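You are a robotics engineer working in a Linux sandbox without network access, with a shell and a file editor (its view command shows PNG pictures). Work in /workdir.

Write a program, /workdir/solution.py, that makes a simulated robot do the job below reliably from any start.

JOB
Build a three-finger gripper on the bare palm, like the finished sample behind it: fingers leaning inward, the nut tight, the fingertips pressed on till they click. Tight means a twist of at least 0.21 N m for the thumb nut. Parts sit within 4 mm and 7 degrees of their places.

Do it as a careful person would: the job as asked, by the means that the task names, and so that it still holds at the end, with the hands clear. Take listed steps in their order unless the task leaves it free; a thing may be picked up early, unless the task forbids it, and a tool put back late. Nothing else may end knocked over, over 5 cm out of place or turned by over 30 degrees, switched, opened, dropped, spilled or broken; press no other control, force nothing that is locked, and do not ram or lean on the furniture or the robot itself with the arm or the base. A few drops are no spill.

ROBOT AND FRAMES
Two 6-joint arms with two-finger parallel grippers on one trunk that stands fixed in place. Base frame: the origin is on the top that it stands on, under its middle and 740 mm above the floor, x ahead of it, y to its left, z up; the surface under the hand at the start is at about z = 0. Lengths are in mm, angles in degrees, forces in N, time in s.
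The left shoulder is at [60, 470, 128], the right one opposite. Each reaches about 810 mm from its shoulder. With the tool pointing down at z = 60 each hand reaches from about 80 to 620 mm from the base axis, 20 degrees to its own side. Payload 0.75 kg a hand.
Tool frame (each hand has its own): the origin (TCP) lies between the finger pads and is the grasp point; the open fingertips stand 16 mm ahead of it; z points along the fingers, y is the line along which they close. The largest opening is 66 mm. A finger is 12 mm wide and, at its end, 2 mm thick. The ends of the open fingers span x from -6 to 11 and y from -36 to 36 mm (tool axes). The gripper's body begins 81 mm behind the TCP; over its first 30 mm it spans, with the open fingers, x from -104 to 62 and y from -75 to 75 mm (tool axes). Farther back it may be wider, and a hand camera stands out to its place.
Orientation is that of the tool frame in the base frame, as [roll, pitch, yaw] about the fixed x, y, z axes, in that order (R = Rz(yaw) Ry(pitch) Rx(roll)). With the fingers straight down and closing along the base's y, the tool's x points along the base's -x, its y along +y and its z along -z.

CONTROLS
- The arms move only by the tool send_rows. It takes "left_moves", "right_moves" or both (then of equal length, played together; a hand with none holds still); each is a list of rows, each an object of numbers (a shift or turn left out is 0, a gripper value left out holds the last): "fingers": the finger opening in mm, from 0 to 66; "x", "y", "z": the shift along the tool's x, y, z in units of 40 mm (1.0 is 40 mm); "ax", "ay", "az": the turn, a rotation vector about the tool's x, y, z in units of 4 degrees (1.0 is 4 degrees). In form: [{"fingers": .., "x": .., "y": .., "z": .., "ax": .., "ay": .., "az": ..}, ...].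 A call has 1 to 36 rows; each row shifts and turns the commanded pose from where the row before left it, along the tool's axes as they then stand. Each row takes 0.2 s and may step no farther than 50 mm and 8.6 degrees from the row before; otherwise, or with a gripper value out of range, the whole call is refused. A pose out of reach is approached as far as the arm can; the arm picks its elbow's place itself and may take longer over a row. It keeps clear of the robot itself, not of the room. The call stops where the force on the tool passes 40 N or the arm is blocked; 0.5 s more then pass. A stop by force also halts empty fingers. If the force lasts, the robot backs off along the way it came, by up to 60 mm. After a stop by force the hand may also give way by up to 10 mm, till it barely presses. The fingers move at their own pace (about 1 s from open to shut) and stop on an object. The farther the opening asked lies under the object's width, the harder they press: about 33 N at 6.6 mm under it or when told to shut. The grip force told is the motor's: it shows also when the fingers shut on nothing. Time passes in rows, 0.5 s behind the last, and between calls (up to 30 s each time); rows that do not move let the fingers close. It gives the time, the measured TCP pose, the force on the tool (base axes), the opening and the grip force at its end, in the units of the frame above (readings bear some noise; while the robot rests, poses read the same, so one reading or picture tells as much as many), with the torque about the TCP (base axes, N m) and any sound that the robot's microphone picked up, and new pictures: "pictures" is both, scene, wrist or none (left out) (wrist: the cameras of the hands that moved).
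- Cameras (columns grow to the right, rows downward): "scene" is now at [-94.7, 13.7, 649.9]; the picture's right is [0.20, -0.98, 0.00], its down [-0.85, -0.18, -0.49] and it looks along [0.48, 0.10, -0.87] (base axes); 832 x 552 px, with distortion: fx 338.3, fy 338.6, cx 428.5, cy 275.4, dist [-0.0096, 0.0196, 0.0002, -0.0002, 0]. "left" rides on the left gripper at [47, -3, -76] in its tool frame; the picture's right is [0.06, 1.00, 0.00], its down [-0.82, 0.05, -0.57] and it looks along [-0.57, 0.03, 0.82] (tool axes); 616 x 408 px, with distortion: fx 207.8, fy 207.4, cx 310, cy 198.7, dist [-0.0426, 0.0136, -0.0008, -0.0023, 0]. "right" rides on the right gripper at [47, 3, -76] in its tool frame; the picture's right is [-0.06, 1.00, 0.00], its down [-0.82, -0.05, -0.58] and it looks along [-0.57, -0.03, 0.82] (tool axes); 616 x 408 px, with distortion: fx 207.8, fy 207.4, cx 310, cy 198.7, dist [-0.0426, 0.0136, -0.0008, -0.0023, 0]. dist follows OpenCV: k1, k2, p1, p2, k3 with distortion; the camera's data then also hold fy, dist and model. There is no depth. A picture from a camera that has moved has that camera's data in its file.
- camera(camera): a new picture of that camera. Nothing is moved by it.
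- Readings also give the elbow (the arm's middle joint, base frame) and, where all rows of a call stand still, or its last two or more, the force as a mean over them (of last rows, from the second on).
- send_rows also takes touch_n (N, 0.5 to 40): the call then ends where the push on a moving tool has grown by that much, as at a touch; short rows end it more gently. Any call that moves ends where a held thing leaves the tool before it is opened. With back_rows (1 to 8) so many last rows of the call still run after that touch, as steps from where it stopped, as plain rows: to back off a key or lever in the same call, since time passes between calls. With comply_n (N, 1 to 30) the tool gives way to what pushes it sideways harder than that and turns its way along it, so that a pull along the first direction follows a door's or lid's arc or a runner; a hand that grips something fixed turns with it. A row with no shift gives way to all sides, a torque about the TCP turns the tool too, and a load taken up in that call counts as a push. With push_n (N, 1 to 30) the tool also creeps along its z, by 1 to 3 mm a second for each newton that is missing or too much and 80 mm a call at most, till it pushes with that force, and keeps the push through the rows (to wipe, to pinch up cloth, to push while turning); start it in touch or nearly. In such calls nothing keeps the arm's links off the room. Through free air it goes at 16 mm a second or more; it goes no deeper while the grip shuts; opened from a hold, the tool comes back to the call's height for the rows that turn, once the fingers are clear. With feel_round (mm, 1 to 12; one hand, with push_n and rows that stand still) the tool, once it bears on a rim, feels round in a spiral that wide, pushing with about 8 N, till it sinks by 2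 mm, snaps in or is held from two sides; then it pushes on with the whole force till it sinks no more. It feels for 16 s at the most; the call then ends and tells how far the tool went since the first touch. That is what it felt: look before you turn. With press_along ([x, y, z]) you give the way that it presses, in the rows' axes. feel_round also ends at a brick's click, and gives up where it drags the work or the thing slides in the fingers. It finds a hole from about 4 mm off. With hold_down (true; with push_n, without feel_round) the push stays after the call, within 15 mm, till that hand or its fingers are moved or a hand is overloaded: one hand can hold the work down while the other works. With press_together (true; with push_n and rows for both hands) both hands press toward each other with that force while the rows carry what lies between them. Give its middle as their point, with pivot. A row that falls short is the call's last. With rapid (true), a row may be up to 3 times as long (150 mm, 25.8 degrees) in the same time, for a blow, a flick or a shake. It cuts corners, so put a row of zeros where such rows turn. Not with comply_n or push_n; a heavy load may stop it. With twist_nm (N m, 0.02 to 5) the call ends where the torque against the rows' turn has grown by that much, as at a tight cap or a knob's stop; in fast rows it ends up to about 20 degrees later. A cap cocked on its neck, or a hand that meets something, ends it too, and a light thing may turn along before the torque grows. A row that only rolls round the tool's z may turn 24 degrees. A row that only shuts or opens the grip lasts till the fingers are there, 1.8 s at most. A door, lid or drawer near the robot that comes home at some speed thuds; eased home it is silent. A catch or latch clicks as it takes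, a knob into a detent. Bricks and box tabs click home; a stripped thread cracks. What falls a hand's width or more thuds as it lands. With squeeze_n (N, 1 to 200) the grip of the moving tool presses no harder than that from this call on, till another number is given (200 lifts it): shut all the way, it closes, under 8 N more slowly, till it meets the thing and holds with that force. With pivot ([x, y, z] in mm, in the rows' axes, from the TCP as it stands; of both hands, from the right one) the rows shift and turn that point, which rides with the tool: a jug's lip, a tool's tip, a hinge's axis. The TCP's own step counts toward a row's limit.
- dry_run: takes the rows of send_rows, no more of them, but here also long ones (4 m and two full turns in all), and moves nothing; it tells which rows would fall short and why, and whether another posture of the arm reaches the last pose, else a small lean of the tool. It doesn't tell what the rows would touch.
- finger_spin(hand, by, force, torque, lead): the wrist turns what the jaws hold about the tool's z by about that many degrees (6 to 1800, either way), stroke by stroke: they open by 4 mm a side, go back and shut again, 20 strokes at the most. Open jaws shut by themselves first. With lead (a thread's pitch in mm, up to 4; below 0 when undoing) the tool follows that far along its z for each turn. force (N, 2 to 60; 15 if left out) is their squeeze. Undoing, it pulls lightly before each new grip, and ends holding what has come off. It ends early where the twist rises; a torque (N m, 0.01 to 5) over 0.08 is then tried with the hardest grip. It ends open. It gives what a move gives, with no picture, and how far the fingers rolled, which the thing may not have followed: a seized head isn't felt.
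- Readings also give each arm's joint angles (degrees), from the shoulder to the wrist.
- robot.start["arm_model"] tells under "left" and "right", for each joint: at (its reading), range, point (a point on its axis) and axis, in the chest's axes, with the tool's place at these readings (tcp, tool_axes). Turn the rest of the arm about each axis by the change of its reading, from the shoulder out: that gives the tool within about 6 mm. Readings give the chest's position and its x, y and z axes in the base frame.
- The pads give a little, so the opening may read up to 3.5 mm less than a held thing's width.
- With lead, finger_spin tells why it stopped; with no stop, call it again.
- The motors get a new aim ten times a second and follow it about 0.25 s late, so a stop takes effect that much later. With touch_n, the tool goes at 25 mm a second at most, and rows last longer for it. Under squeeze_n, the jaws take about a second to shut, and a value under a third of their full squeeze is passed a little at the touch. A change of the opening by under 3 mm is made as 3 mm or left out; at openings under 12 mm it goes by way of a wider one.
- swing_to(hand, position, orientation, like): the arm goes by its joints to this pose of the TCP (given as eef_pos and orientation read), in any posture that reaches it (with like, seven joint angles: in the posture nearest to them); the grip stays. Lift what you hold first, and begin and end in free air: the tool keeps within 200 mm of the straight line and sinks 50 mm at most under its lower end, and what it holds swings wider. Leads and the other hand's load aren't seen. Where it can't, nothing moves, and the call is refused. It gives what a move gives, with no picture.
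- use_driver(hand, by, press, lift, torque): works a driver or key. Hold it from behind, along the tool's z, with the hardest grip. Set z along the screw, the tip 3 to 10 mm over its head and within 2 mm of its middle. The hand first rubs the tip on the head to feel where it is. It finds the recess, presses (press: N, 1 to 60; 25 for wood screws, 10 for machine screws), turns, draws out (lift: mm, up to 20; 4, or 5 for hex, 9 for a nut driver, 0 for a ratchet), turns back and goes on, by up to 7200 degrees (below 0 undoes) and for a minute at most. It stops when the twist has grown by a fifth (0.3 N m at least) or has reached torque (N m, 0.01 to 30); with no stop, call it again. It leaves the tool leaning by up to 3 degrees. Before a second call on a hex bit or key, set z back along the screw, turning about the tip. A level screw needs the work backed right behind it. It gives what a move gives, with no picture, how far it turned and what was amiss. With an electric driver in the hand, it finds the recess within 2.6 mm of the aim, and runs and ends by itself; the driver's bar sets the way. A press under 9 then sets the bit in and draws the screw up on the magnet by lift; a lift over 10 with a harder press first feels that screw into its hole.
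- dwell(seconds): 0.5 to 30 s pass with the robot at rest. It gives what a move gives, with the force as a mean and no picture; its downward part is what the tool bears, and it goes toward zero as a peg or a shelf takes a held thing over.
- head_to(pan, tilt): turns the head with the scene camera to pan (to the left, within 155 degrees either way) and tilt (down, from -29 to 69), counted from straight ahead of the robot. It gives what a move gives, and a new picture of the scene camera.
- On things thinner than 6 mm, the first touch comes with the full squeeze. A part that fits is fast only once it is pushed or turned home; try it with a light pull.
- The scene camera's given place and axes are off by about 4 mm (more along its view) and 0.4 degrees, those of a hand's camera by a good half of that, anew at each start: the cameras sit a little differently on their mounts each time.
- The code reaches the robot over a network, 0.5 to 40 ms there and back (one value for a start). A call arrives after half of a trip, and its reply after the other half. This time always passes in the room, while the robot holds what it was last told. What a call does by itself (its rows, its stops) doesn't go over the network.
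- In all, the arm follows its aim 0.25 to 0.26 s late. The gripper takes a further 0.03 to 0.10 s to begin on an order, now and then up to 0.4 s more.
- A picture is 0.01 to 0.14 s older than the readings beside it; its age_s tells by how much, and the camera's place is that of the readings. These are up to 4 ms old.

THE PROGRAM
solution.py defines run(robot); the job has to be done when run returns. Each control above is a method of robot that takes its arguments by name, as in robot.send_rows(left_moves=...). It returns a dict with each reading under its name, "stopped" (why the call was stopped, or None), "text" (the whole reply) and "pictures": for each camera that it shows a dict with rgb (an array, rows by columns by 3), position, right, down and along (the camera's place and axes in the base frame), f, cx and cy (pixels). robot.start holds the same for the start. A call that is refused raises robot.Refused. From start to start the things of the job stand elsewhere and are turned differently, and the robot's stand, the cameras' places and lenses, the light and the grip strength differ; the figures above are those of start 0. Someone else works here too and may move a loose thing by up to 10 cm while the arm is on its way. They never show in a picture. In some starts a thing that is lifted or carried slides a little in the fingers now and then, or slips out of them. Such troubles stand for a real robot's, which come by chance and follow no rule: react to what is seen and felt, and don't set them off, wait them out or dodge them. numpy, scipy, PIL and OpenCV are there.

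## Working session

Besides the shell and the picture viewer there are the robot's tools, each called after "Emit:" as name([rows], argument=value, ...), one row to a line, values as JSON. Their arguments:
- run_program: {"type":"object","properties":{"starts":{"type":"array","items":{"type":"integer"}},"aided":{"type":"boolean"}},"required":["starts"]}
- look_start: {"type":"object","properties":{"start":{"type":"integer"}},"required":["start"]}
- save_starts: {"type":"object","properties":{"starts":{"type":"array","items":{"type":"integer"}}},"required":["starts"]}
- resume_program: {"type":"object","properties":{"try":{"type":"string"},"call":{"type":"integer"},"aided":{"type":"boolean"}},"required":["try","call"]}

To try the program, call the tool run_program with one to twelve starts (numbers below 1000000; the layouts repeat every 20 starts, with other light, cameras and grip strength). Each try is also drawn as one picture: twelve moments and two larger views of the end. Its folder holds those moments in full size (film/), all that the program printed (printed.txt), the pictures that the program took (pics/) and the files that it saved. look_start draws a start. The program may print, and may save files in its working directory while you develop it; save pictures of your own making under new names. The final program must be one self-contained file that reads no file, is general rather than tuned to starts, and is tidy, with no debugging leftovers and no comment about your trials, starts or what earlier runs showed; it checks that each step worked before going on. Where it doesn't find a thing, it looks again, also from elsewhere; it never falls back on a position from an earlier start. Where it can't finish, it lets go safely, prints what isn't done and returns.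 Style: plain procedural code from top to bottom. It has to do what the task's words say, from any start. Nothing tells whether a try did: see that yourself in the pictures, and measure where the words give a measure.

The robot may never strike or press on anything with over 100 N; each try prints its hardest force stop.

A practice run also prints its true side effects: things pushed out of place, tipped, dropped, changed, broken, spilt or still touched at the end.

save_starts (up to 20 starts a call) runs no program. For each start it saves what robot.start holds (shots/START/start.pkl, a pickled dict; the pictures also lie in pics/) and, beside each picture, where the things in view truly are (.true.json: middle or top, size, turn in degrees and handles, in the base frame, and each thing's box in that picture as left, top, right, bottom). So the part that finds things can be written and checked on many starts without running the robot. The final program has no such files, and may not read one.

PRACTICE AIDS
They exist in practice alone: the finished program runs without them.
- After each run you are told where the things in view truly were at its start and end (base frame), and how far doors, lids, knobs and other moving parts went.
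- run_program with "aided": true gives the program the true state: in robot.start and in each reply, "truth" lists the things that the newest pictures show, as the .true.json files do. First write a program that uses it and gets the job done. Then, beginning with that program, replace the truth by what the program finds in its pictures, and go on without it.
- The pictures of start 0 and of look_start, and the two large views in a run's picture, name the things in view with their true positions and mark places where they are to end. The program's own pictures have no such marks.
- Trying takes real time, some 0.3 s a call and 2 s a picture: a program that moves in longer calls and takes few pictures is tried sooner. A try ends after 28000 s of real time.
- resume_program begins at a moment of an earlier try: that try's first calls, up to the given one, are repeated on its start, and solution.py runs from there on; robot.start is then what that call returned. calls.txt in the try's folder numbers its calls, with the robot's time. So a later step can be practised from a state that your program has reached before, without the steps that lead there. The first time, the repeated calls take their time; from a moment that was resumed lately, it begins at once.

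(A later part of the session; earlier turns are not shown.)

View /tmp/a.png

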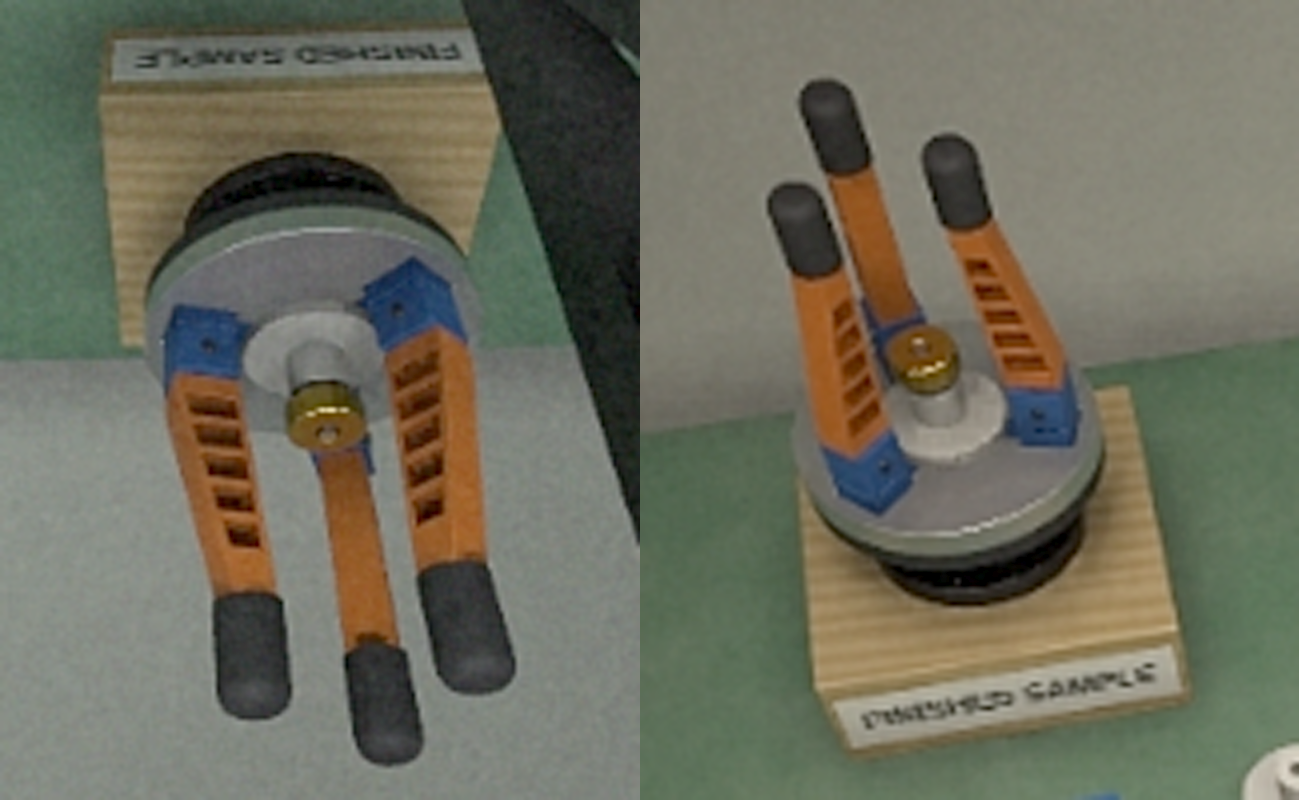

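```bash
mkdir -p /workdir/dev && cd /workdir && cat > solution.py <<'EOF'
import numpy as np, pickle, os, sys
from scipy.spatial.transform import Rotation as Rot

def pose(r,h):
    return np.array(r[h+'_eef_pos'],float), Rot.from_euler('xyz',r[h+'_orientation'],degrees=True).as_matrix()

def down(yaw,pitch=0):
    return Rot.from_euler('z',yaw,degrees=True).as_matrix()@np.diag([-1.,1,-1])@Rot.from_euler('y',pitch,degrees=True).as_matrix()

def rows_between(p0,R0,p1,R1,step=25,turn=6):
    rv=Rot.from_matrix(R0.T@R1).as_rotvec()
    n=int(max(1,np.ceil(np.linalg.norm(p1-p0)/step),np.ceil(np.degrees(np.linalg.norm(rv))/turn)))
    rows=[];R=R0
    for i in range(n):
        d=R.T@(p1-p0)/n/40; a=np.degrees(rv)/n/4
        rows.append(dict(x=d[0],y=d[1],z=d[2],ax=a[0],ay=a[1],az=a[2]))
        R=R@Rot.from_rotvec(rv/n).as_matrix()
    return rows

def run(robot):
    print(os.getcwd(), sys.version, [a for a in dir(robot) if not a.startswith('_')])
    r=robot.start
    cmd={h:pose(r,h) for h in ('left','right')}
    log=[]
    def go(h,p,R,**kw):
        p=np.array(p,float)
        rows=rows_between(*cmd[h],p,R)
        while rows:
            r=robot.send_rows(**{h+'_moves':rows[:36]},**kw); rows=rows[36:]
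        cmd[h]=(p,R)
        pm,Rm=pose(r,h)
        print(h,'cmd',p,'err',np.round(pm-p,1),np.round(Rot.from_matrix(Rm@R.T).as_rotvec(degrees=True),1),r[h+'_contact_force'],r['stopped'],r['clock'])
        return r
    def shot(h):
        r=robot.camera(camera=h); log.append(r); return r
    r=go('left',[300,350,250],down(0)); print(r['text'])
    r=shot('scene'); print(r['text'], r.keys())
    P=np.array([280,-63,0.])
    for yaw,pitch,off,z in [(0,0,0,200),(0,0,0,140),(0,0,20,115),(0,-20,0,130),(0,-35,-20,130),(60,0,0,120),(120,0,0,120),(-40,0,0,120)]:
        R=down(yaw,pitch)
        go('right',P+[0,0,z]+R[:,0]*off,R); shot('right')
    go('right',[300,-150,200],down(0))
    H=np.array([474,-280,0.])
    for yaw,pitch,off,z in [(0,0,0,160),(23,0,0,130),(113,0,0,130),(23,25,40,110)]:
        R=down(yaw,pitch)
        go('right',H+[0,0,z]+R[:,0]*off,R); shot('right')
    go('right',[330,-260,200],down(0))
    go('right',[319,-298,50],down(0)); shot('right')
    go('right',[319,-298,200],down(0))
    for X,yaws in [([207,264],[0]),([348,185],[0]),([124,85],[-113,-60,-20,30])]:
        for yaw in yaws:
            go('left',X+[120],down(yaw)); go('left',X+[65],down(yaw)); shot('left'); go('left',X+[120],down(yaw))
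    pickle.dump(log,open('log.pkl','wb'))
EOF
```

```text
(no output)
```

Emit:
run_program(starts=[0], aided=true)

```text
start 0: the program ran to its end; ended at 69 s after 55 calls; force stops 0; side effects: none; picture: runs/003_start0/film.png
truly, at the start (base frame, mm): gripper palm middle [280.0, -63.0, 48.0], turned -68.0 degrees; clamp plate middle [207.0, 264.0, 11.0], turned 74.0 degrees; knuckle middle [124.0, 85.0, 19.0], turned -113.0 degrees; gripper finger middle [452.0, -229.0, 55.0], turned -67.0 degrees; knuckle middle [424.0, -93.0, 19.0], turned -142.0 degrees; gripper finger middle [474.0, -280.0, 55.0], turned -67.0 degrees; knuckle middle [437.0, 77.0, 19.0], turned -81.0 degrees; gripper finger middle [496.0, -330.0, 55.0], turned -67.0 degrees; thumb nut middle [348.0, 185.0, 8.0], turned -125.0 degrees; rubber fingertip middle [330.0, -201.0, 14.0], turned -76.0 degrees; rubber fingertip middle [319.0, -298.0, 14.0], turned 113.0 degrees; rubber fingertip middle [190.0, -228.0, 14.0], turned -124.0 degrees; finger holder middle [475.0, -283.0, 12.0], turned -67.0 degrees
truly, at the end (base frame, mm): gripper palm middle [280.0, -63.0, 48.0], turned -68.0 degrees; clamp plate middle [207.0, 264.0, 11.0], turned 74.0 degrees; knuckle middle [124.0, 85.0, 19.0], turned -113.0 degrees; gripper finger middle [452.0, -229.0, 55.0], turned -67.0 degrees; knuckle middle [424.0, -93.0, 19.0], turned -142.0 degrees; gripper finger middle [474.0, -280.0, 55.0], turned -67.0 degrees; knuckle middle [437.0, 77.0, 19.0], turned -81.0 degrees; gripper finger middle [496.0, -330.0, 55.0], turned -67.0 degrees; thumb nut middle [348.0, 185.0, 8.0], turned -125.0 degrees; rubber fingertip middle [330.0, -201.0, 14.0], turned -76.0 degrees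; rubber fingertip middle [319.0, -298.0, 14.0], turned 113.0 degrees; rubber fingertip middle [190.0, -228.0, 14.0], turned -124.0 degrees; finger holder middle [475.0, -283.0, 12.0], turned -67.0 degrees; safety goggles middle [640.0, -590.0, 37.0], turned -77.0 degrees
[ 1.1 -0.6  0.1] [-0.3 -0.4  0.2] [-0.2, -0.9, -0.1] None 21.6
right cmd [ 300. -150.  200.] err [ 1.9  2.7 -8.7] [-0.9  0.3 -0.3] [1.8, 2.6, -0.7] None 23.5
right cmd [ 474. -280.  160.] err [-2.9 -0.8  1.3] [ 0.1 -0.  -0.3] [-4.1, -1.6, -1.1] None 25.8
right cmd [ 474. -280.  130.] err [1.1 0.7 5.9] [ 0.4 -0.7 -0.6] [0.9, 0.2, 2.2] None 27.2
right cmd [ 474. -280.  130.] err [0.3 0.3 3.6] [ 0.3 -0.3 -0.4] [0.0, -1.0, 0.0] None 31.1
right cmd [ 440.62957133 -294.16490658  126.90473047] err [-1.1  0.3  1.2] [0.3 0.  0.5] [-4.8, -2.3, -0.7] None 34.9
right cmd [ 330. -260.  200.] err [ 2.6  0.  -4.8] [-0.3  0.9 -0.2] [3.8, 2.7, 2.2] None 36.6
right cmd [ 319. -298.   50.] err [1.5 3.4 6.7] [ 0.6 -0.5 -0.2] [-0.3, 1.2, 1.4] None 38.5
right cmd [ 319. -298.  200.] err [-1.4 -0.6 -8.3] [-0.5  1.1 -0.1] [1.0, -0.2, -2.6] None 40.2
left cmd [207. 264. 120.] err [ 0.5 -1.   6.6] [-1.1 -0.8  0.1] [-0.6, -0.3, 1.5] None 42.4
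left cmd [207. 264.  65.] err [ 0.5 -2.4  7.1] [-1.1 -0.8 -0. ] [-0.4, -0.5, 2.1] None 43.5
left cmd [207. 264. 120.] err [-1.9  1.9 -5.8] [ 0.4  0.3 -0. ] [0.2, -0.9, -2.6] None 44.6
left cmd [348. 185. 120.] err [-3.4  1.   3.6] [-0.4 -0.4 -0.1] [-2.6, 1.5, -0.8] None 46.5
left cmd [348. 185.  65.] err [ 0.8 -2.7  9.1] [-0.8 -0.8 -0.1] [0.5, -0.6, 2.1] None 47.6
left cmd [348. 185. 120.] err [ -3.    1.5 -10.4] [ 0.9  0.9 -0.1] [-0.4, 0.3, -2.3] None 48.8
left cmd [124.  85. 120.] err [0.7 2.3 2.9] [-0.6 -0.6  0.5] [-1.8, 4.5, -2.0] None 53.1
left cmd [124.  85.  65.] err [ 0.2 -3.   9. ] [-1.1 -0.6  0.2] [0.8, 0.4, 1.9] None 54.2
left cmd [124.  85. 120.] err [ -0.2   2.3 -10.8] [ 1.2 -0.3  0.4] [-0.5, -0.1, -3.0] None 55.3
left cmd [124.  85. 120.] err [-0.7  1.8 -7.3] [ 1.2 -0.3 -0.2] [-0.4, -1.7, -1.0] None 57.7
left cmd [124.  85.  65.] err [-0.4 -1.8  8.1] [-1.  -0.7 -0.2] [0.9, -1.8, 3.0] None 58.8
left cmd [124.  85. 120.] err [ -0.7   2.8 -10.8] [ 1.4 -0.4 -0. ] [-0.5, 0.8, -2.1] None 59.9
left cmd [124.  85. 120.] err [-0.2  1.9 -7.8] [ 1.3 -0.4 -0.3] [-1.1, -0.4, -2.4] None 61.8
left cmd [124.  85.  65.] err [-0.1 -2.6  8.7] [-0.8 -0.8 -0.3] [0.2, -1.6, 0.6] None 63.0
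left cmd [124.  85. 120.] err [ -0.3   2.3 -10. ] [ 1.5 -0.5 -0.2] [0.0, 0.4, -0.9] None 64.1
left cmd [124.  85. 120.] err [-0.6  1.6 -7.7] [ 1.2 -0.3 -0.3] [0.5, 0.1, -2.6] None 66.4
left cmd [124.  85.  65.] err [-0.2 -2.1  9.2] [-1.  -0.7 -0.3] [0.9, -1.7, 1.1] None 67.5
left cmd [124.  85. 120.] err [ -0.4   2.3 -10.4] [ 1.4 -0.4 -0.1] [0.5, 0.4, -1.8] None 68.7
```

```bash
cd /workdir/runs/003_start0; ls . pics film; head -70 printed.txt | cut -c1-400; head -20 calls.txt | cut -c1-300
```

```text
.:
calls.txt
film
film.png
log.pkl
pics
printed.txt
solution.py

film:
00_0s.png
01_3s.png
02_9s.png
03_16s.png
04_22s.png
05_27s.png
06_40s.png
07_47s.png
08_53s.png
09_59s.png
10_64s.png
11_69s.png

pics:
000_left.json
000_left.png
000_right.json
000_right.png
000_scene.json
000_scene.png
002_scene.json
002_scene.png
004_right.json
004_right.png
006_right.json
006_right.png
008_right.json
008_right.png
011_right.json
011_right.png
013_right.json
013_right.png
015_right.json
015_right.png
018_right.json
018_right.png
021_right.json
021_right.png
024_right.json
024_right.png
027_right.json
027_right.png
029_right.json
029_right.png
032_right.json
032_right.png
035_right.json
035_right.png
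040_left.json
040_left.png
045_left.json
045_left.png
050_left.json
050_left.png
055_left.json
055_left.png
059_left.json
059_left.png
064_left.json
064_left.png
/workdir/runs/003_start0 3.13.15 (main, Aug  5 2026, 12:25:43) [GCC 15.3.0] ['Refused', 'start']
left cmd [300. 350. 250.] err [ 2.5 -0.7 -0.7] [-0.4  0.1 -0.1] [2.8, -1.7, 1.8] None 3.0
clock: 3.0
left_eef_pos: [302.5, 349.3, 249.3]
left_orientation: [-179.6, -0.1, 179.9]
left_contact_force: [2.8, -1.7, 1.8]
left_moment: [-0.04, -0.11, -0.02]
left_opening: 65.9
left_grasp_force: 0.1
left_joint angles: [26.2, -16.7, 0.0, 103.5, 0.4, 93.1, 26.1]
left_elbow: [34.0, 482.9, 433.0]
right_eef_pos: [321.8, -267.9, 280.9]
right_orientation: [-179.6, -0.5, 180.0]
right_contact_force: [1.1, 1.2, 1.5]
right_moment: [-0.09, 0.07, -0.02]
right_opening: 65.9
right_grasp_force: 0.0
right_joint angles: [37.7, -4.3, 0.0, 84.9, 0.0, 100.1, 37.6]
right_elbow: [89.0, -447.2, 432.0]
left joints allow a turn about the tool's z of: [200.0, -150.0]
chest position: [0.0, 0.0, 128.0]
chest axes: [[1.0, 0.0, 0.0], [0.0, 1.0, 0.0], [0.0, 0.0, 1.0]]
head pan, tilt: [11.8, 60.5]
taken dict_keys(['stopped', 'text', 'taken', 'truth', 'pictures'])
right cmd [280. -63. 200.] err [-0.6 -3.8  0.5] [-0.5 -0.2 -0.2] [-1.8, -3.2, -1.0] None 5.3
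right cmd [280. -63. 140.] err [1.3 1.  6. ] [ 0.3 -0.6 -0.2] [1.2, 0.8, 1.6] None 6.5
right cmd [260. -63. 115.] err [ 3.1  0.2 -0.9] [-0.6 -0.2  0.1] [0.7, 2.9, 0.8] None 7.4
right cmd [280. -63. 130.] err [  2.    0.2 -11.8] [-1.6  0.6 -0.2] [0.9, 4.9, 0.7] None 8.7
right cmd [296.38304089 -63.         141.47152873] err [  1.1   0.  -11.5] [-1.8  0.5 -0.1] [0.7, 5.0, -0.5] None 9.9
right cmd [280. -63. 120.] err [-1.  -1.8  0.5] [-0.2 -0.7 -0.1] [-1.3, -4.3, -1.7] None 12.8
right cmd [280. -63. 120.] err [-0.1 -0.7  0.5] [-0.3 -0.2 -0.1] [-0.8, -1.1, -0.1] None 15.6
right cmd [280. -63. 120.] err [ 1.1 -0.6  0.1] [-0.3 -0.4  0.2] [-0.2, -0.9, -0.1] None 21.6
right cmd [ 300. -150.  200.] err [ 1.9  2.7 -8.7] [-0.9  0.3 -0.3] [1.8, 2.6, -0.7] None 23.5
right cmd [ 474. -280.  160.] err [-2.9 -0.8  1.3] [ 0.1 -0.  -0.3] [-4.1, -1.6, -1.1] None 25.8
right cmd [ 474. -280.  130.] err [1.1 0.7 5.9] [ 0.4 -0.7 -0.6] [0.9, 0.2, 2.2] None 27.2
right cmd [ 474. -280.  130.] err [0.3 0.3 3.6] [ 0.3 -0.3 -0.4] [0.0, -1.0, 0.0] None 31.1
right cmd [ 440.62957133 -294.16490658  126.90473047] err [-1.1  0.3  1.2] [0.3 0.  0.5] [-4.8, -2.3, -0.7] None 34.9
right cmd [ 330. -260.  200.] err [ 2.6  0.  -4.8] [-0.3  0.9 -0.2] [3.8, 2.7, 2.2] None 36.6
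right cmd [ 319. -298.   50.] err [1.5 3.4 6.7] [ 0.6 -0.5 -0.2] [-0.3, 1.2, 1.4] None 38.5
right cmd [ 319. -298.  200.] err [-1.4 -0.6 -8.3] [-0.5  1.1 -0.1] [1.0, -0.2, -2.6] None 40.2
left cmd [207. 264. 120.] err [ 0.5 -1.   6.6] [-1.1 -0.8  0.1] [-0.6, -0.3, 1.5] None 42.4
left cmd [207. 264.  65.] err [ 0.5 -2.4  7.1] [-1.1 -0.8 -0. ] [-0.4, -0.5, 2.1] None 43.5
left cmd [207. 264. 120.] err [-1.9  1.9 -5.8] [ 0.4  0.3 -0. ] [0.2, -0.9, -2.6] None 44.6
left cmd [348. 185. 120.] err [-3.4  1.   3.6] [-0.4 -0.4 -0.1] [-2.6, 1.5, -0.8] None 46.5
left cmd [348. 185.  65.] err [ 0.8 -2.7  9.1] [-0.8 -0.8 -0.1] [0.5, -0.6, 2.1] None 47.6
left cmd [348. 185. 120.] err [ -3.    1.5 -10.4] [ 0.9  0.9 -0.1] [-0.4, 0.3, -2.3] None 48.8
left cmd [124.  85. 120.] err [0.7 2.3 2.9] [-0.6 -0.6  0.5] [-1.8, 4.5, -2.0] None 53.1
left cmd [124.  85.  65.] err [ 0.2 -3.   9. ] [-1.1 -0.6  0.2] [0.8, 0.4, 1.9] None 54.2
left cmd [124.  85. 120.] err [ -0.2   2.3 -10.8] [ 1.2 -0.3  0.4] [-0.5, -0.1, -3.0] None 55.3
left cmd [124.  85. 120.] err [-0.7  1.8 -7.3] [ 1.2 -0.3 -0.2] [-0.4, -1.7, -1.0] None 57.7
left cmd [124.  85.  65.] err [-0.4 -1.8  8.1] [-1.  -0.7 -0.2] [0.9, -1.8, 3.0] None 58.8
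left cmd [124.  85. 120.] err [ -0.7   2.8 -10.8] [ 1.4 -0.4 -0. ] [-0.5, 0.8, -2.1] None 59.9
left cmd [124.  85. 120.] err [-0.2  1.9 -7.8] [ 1.3 -0.4 -0.3] [-1.1, -0.4, -2.4] None 61.8
left cmd [124.  85.  65.] err [-0.1 -2.6  8.7] [-0.8 -0.8 -0.3] [0.2, -1.6, 0.6] None 63.0
left cmd [124.  85. 120.] err [ -0.3   2.3 -10. ] [ 1.5 -0.5 -0.2] [0.0, 0.4, -0.9] None 64.1
left cmd [124.  85. 120.] err [-0.6  1.6 -7.7] [ 1.2 -0.3 -0.3] [0.5, 0.1, -2.6] None 66.4
left cmd [124.  85.  65.] err [-0.2 -2.1  9.2] [-1.  -0.7 -0.3] [0.9, -1.7, 1.1] None 67.5
left cmd [124.  85. 120.] err [ -0.4   2.3 -10.4] [ 1.4 -0.4 -0.1] [0.5, 0.4, -1.8] None 68.7
1 3.0 s send_rows
2 3.0 s camera
3 5.3 s send_rows
4 5.3 s camera
5 6.5 s send_rows
6 6.5 s camera
7 7.4 s send_rows
8 7.4 s camera
9 8.7 s send_rows
10 8.8 s camera
11 9.9 s send_rows
12 9.9 s camera
13 12.8 s send_rows
14 12.8 s camera
15 15.6 s send_rows
16 15.6 s camera
17 21.6 s send_rows
18 21.6 s camera
19 23.5 s send_rows
20 25.8 s send_rows
```

```bash
cd /workdir; cat > dev/mont.py <<'EOF'
import sys,cv2,numpy as np
def mont(files,out,cols=2,scale=1,gamma=0.75,crop=None,label=True):
    ims=[]
    for f in files:
        im=cv2.imread(f) if isinstance(f,str) else f
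        if crop: im=im[crop[1]:crop[3],crop[0]:crop[2]]
        im=(255*(im/255.)**gamma).astype(np.uint8)
        if scale!=1: im=cv2.resize(im,None,fx=scale,fy=scale,interpolation=cv2.INTER_CUBIC if scale>1 else cv2.INTER_AREA)
        if label and isinstance(f,str): cv2.putText(im,f.split('/')[-1][:-4],(3,12),0,0.4,(0,255,255),1)
        ims.append(im)
    h=max(i.shape[0] for i in ims);w=max(i.shape[1] for i in ims)
    ims=[cv2.copyMakeBorder(i,0,h-i.shape[0],0,w-i.shape[1],0) for i in ims]
    while len(ims)%cols: ims.append(np.zeros_like(ims[0]))
    cv2.imwrite(out,np.vstack([np.hstack(ims[i:i+cols]) for i in range(0,len(ims),cols)]))
if __name__=='__main__':
    import argparse
    p=argparse.ArgumentParser();p.add_argument('files',nargs='+');p.add_argument('-o',default='/tmp/a.png');p.add_argument('-c',type=int,default=2);p.add_argument('-s',type=float,default=1);p.add_argument('-g',type=float,default=0.75);p.add_argument('--crop',type=int,nargs=4)
    a=p.parse_args();mont(a.files,a.o,a.c,a.s,a.g,a.crop)
EOF
cd runs/003_start0/pics; python3 /workdir/dev/mont.py 006_right.png 008_right.png 011_right.png 013_right.png 015_right.png 018_right.png -o /tmp/a.png;  python3 /workdir/dev/mont.py 024_right.png 027_right.png 029_right.png 032_right.png 035_right.png 040_left.png -o /tmp/b.png
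```

```text
(no output)
```

View /tmp/a.png

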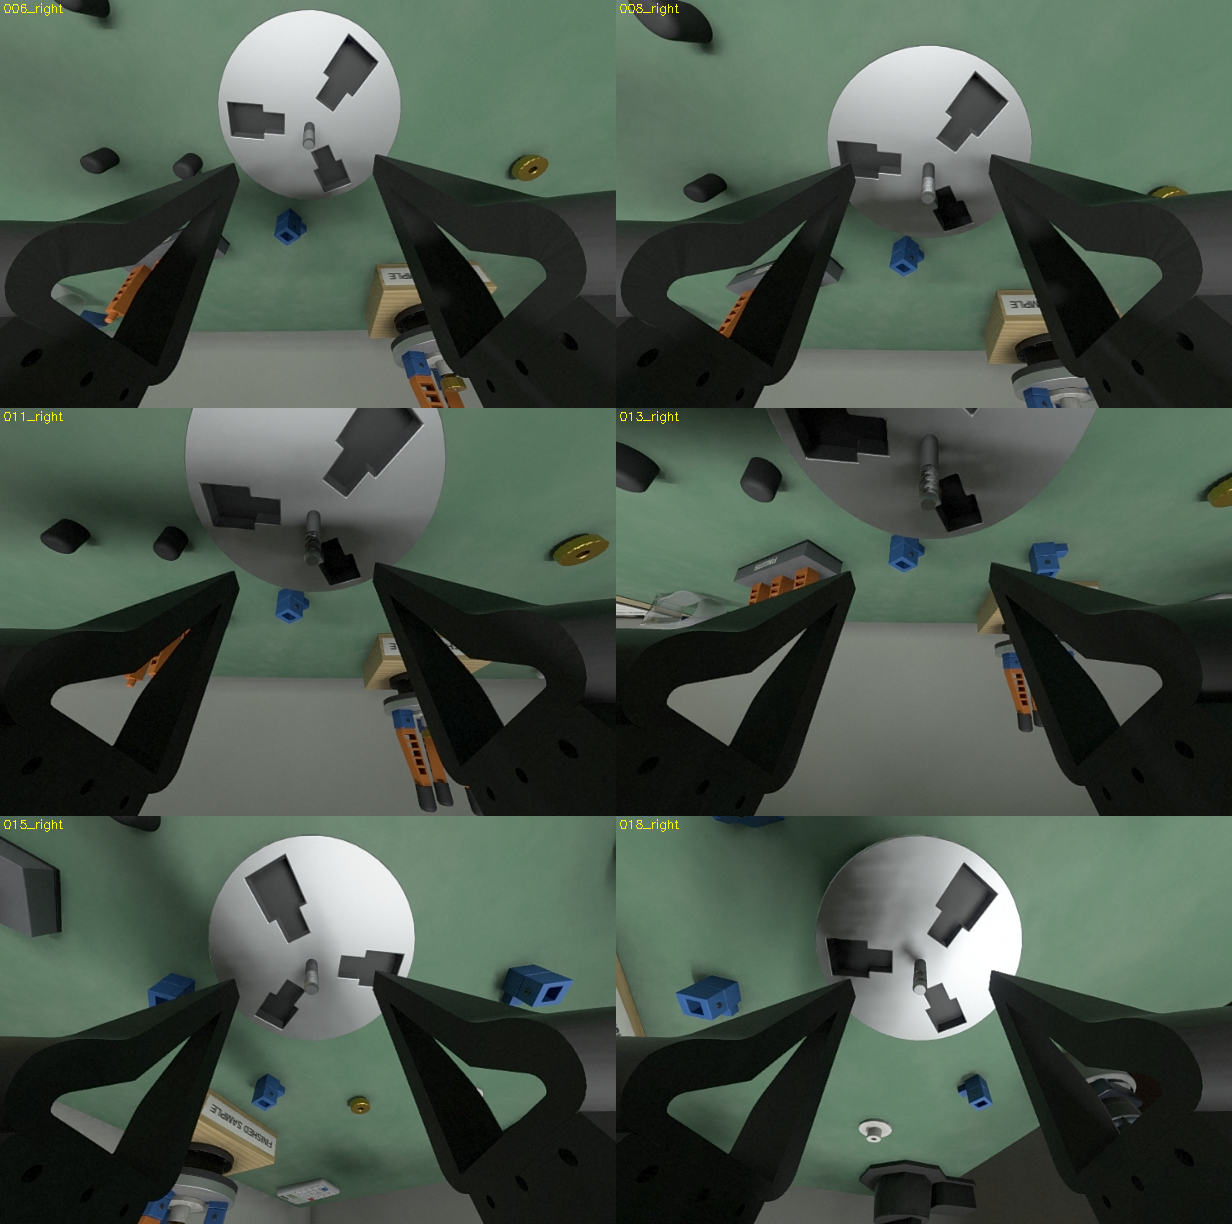

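View /tmp/b.png

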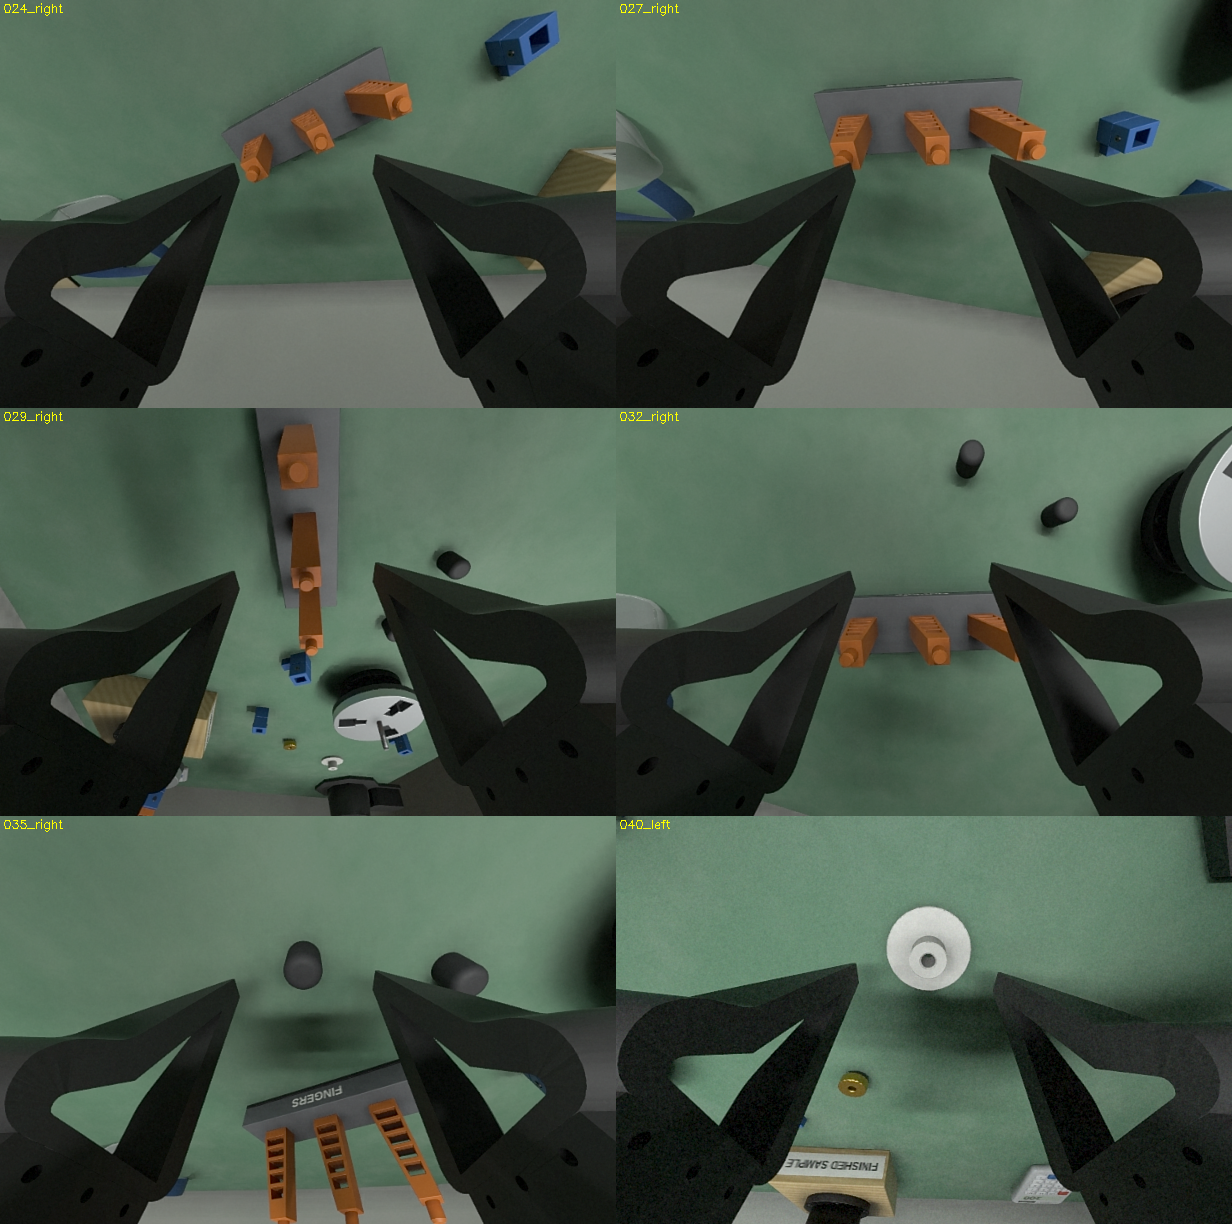

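```bash
cd /workdir/runs/003_start0/pics; python3 /workdir/dev/mont.py 045_left.png 050_left.png 055_left.png 059_left.png 064_left.png 040_left.png -c 3 -s 4 --crop 255 80 365 190 -o /tmp/a.png
```

```text
(no output)
```

View /tmp/a.png

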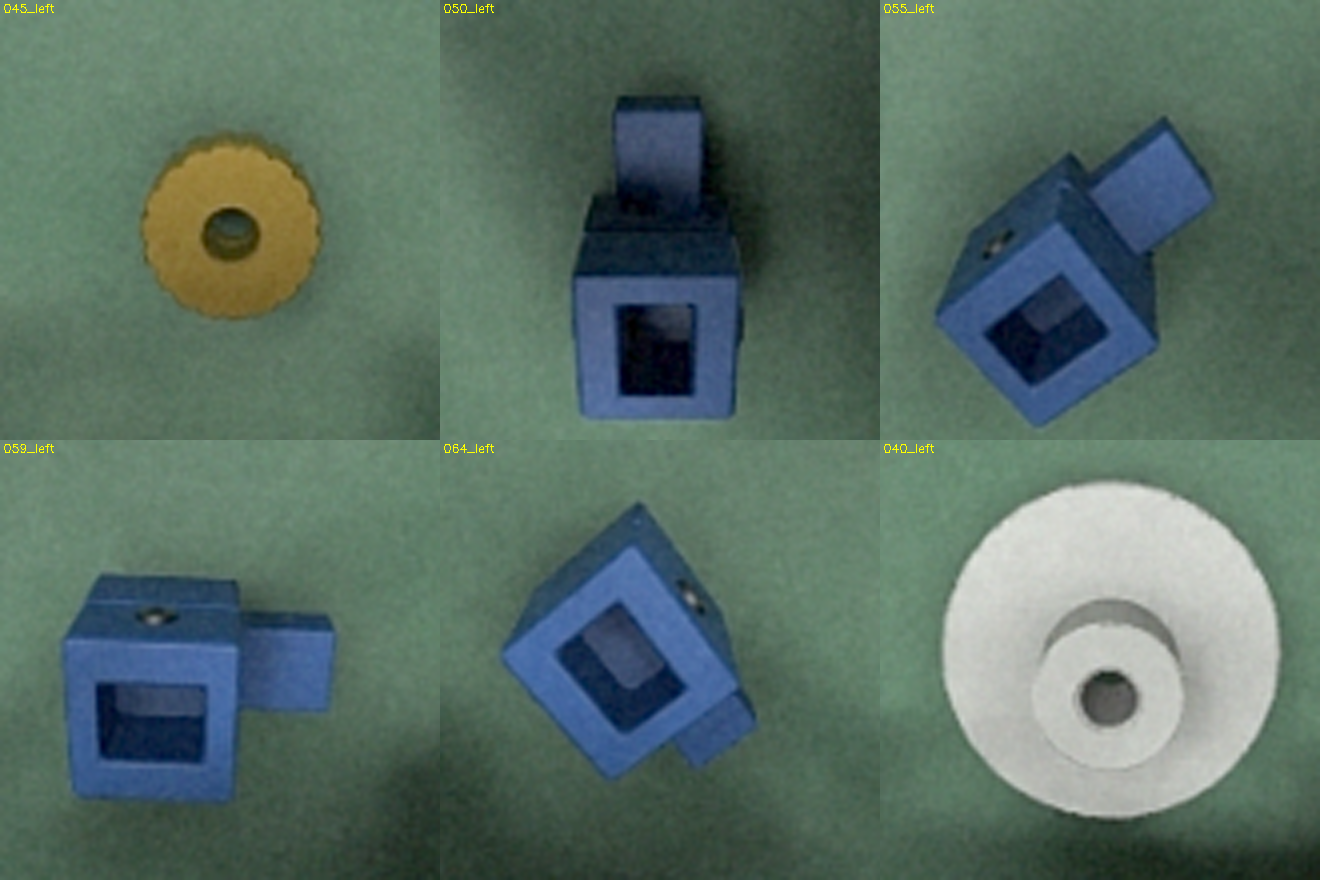

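```bash
cd /workdir && python3 - <<'EOF'
s=open('solution.py').read()
head=s[:s.index("    r=go('left',[300,350,250]")]
body='''    def look(h,target,yaw,elev,dist,aim=0):
        # camera at dist from target, line of sight elev degrees under the horizontal
        R=down(yaw,-(90-elev-34.8)+aim)
        v=Rot.from_euler('z',yaw,degrees=True).apply([np.cos(np.radians(elev)),0,-np.sin(np.radians(elev))])
        c=np.array(target,float)-dist*v
        p=c-R@np.array([47,3 if h=='right' else -3,-76.])
        q=cmd[h][0].copy(); 
        go(h,[q[0],q[1],max(q[2],170)],cmd[h][1])
        go(h,[p[0],p[1],max(p[2],170)],R)
        go(h,p,R); shot(h)
    go('left',[300,420,250],down(0))
    look('right',[280,-63,48],100,10,190)
    look('right',[280,-63,60],100,30,170)
    look('right',[424,-93,19],128,25,125)
    look('right',[424,-93,19],128,45,110,-10)
    look('right',[424,-93,19],38,50,110,-10)
    look('right',[190,-228,14],100,25,120)
    look('right',[474,-280,55],23,8,140)
    look('right',[474,-280,85],23,0,130)
    look('right',[496,-330,60],113,15,135)
    look('right',[496,-330,60],70,15,135)
    go('right',[400,-400,200],cmd['right'][1])
    go('right',[300,-400,250],down(0))
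    look('left',[348,185,8],-60,25,125)
    look('left',[207,264,11],-60,25,130)
    look('left',[124,85,19],-113,22,125)
    pickle.dump(log,open('log.pkl','wb'))
'''
open('solution.py','w').write(head.replace("        print(h,'cmd'","        if r['stopped'] or np.linalg.norm(pm-p)>20: print(h,'cmd'")+body)
EOF
```

```text
(no output)
```

Emit:
run_program(starts=[0], aided=true)

```text
start 0: the program ran to its end; ended at 76 s after 55 calls; force stops 0; side effects: none; picture: runs/004_start0/film.png
truly, at the start (base frame, mm): gripper palm middle [280.0, -63.0, 48.0], turned -68.0 degrees; clamp plate middle [207.0, 264.0, 11.0], turned 74.0 degrees; knuckle middle [124.0, 85.0, 19.0], turned -113.0 degrees; gripper finger middle [452.0, -229.0, 55.0], turned -67.0 degrees; knuckle middle [424.0, -93.0, 19.0], turned -142.0 degrees; gripper finger middle [474.0, -280.0, 55.0], turned -67.0 degrees; knuckle middle [437.0, 77.0, 19.0], turned -81.0 degrees; gripper finger middle [496.0, -330.0, 55.0], turned -67.0 degrees; thumb nut middle [348.0, 185.0, 8.0], turned -125.0 degrees; rubber fingertip middle [330.0, -201.0, 14.0], turned -76.0 degrees; rubber fingertip middle [319.0, -298.0, 14.0], turned 113.0 degrees; rubber fingertip middle [190.0, -228.0, 14.0], turned -124.0 degrees; finger holder middle [475.0, -283.0, 12.0], turned -67.0 degrees
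truly, at the end (base frame, mm): gripper palm middle [280.0, -63.0, 48.0], turned -68.0 degrees; clamp plate middle [207.0, 264.0, 11.0], turned 74.0 degrees; knuckle middle [124.0, 85.0, 19.0], turned -113.0 degrees; gripper finger middle [452.0, -229.0, 55.0], turned -67.0 degrees; knuckle middle [424.0, -93.0, 19.0], turned -142.0 degrees; gripper finger middle [474.0, -280.0, 55.0], turned -67.0 degrees; knuckle middle [437.0, 77.0, 19.0], turned -81.0 degrees; gripper finger middle [497.0, -331.0, 55.0], turned -67.0 degrees; thumb nut middle [348.0, 185.0, 8.0], turned -125.0 degrees; rubber fingertip middle [330.0, -201.0, 14.0], turned -76.0 degrees; rubber fingertip middle [319.0, -298.0, 14.0], turned 113.0 degrees; rubber fingertip middle [190.0, -228.0, 14.0], turned -124.0 degrees; finger holder middle [475.0, -283.0, 12.0], turned -67.0 degrees
/workdir/runs/004_start0 3.13.15 (main, Aug  5 2026, 12:25:43) [GCC 15.3.0] ['Refused', 'start']
right cmd [ 447.56620785 -118.2905628   170.        ] err [  0.7   0.2 -20.6] [-1.1  1.6  0.1] [-1.0, 0.2, -3.2] None 20.4
right cmd [ 428.28138286 -302.66548274   57.33199864] err [ 2.1  1.  47.7] [ 0.7 -0.3  0.2] [-0.2, 1.1, 1.3] None 42.9
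right cmd [ 428.28138286 -302.66548274  170.        ] err [-0.7 -0.8 30.3] [-0.1  1.4  0.6] [-1.3, 0.5, -3.6] None 44.4
right cmd [ 437.64401832 -298.69127977  170.        ] err [ 2.3 -1.3 38.3] [-0.   1.   0.1] [4.3, 1.1, 0.9] None 45.5
right cmd [ 437.64401832 -298.69127977   80.21978169] err [ 1.9  0.3 48.4] [ 0.5 -0.4  0.9] [0.2, 0.2, 1.6] None 47.0
right cmd [ 437.64401832 -298.69127977  170.        ] err [ -1.2  -1.3 -35.5] [0.1 1.4 0.7] [-0.1, 0.1, -3.0] None 47.9
right cmd [ 516.51898969 -370.6617964   170.        ] err [-80.   70.8 -35.2] [ 14.4  -4.9 -88.9] [-0.2, 0.4, -2.4] None 48.6
right cmd [ 516.51898969 -370.6617964    67.22858424] err [-55.5  82.8 -18.1] [ 15.6  -5.5 -88.8] [-0.8, 0.4, 0.8] None 50.1
right cmd [ 516.51898969 -370.6617964   170.        ] err [-79.7  71.5 -36.3] [ 14.2  -4.8 -88.9] [-0.6, 0.2, -2.7] None 51.7
right cmd [ 483.2753606  -373.73207263  170.        ] err [-47.2  74.2 -35.4] [ 10.7  -8.9 -46.1] [0.1, 0.2, -3.4] None 52.4
right cmd [ 483.2753606  -373.73207263   67.22858424] err [-22.8  85.4 -19.1] [ 11.6  -9.9 -46. ] [-0.9, -0.2, 1.8] None 53.9
right cmd [ 400. -400.  200.] err [-41.2 140.9 -42.8] [ 11.  -10.  -45.9] [2.2, 1.4, -0.9] None 55.9
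right cmd [ 300. -400.  250.] err [-25.6 205.  -49.2] [ 11.6 -10.4 -45.6] [-2.3, -2.8, -1.4] None 59.2
```

```bash
cd /workdir/runs/004_start0/pics; ls *.png | tr '\n' ' '; python3 /workdir/dev/mont.py $(ls *_right.png | tail -n +2 | head -8) $(ls *_left.png | tail -n +2) -c 3 -s 1.6 --crop 170 60 450 300 -o /tmp/a.png
```

```text
000_left.png 000_right.png 000_scene.png 006_right.png 011_right.png 015_right.png 020_right.png 025_right.png 030_right.png 035_right.png 040_right.png 044_right.png 049_right.png 057_left.png 062_left.png 067_left.png 
```

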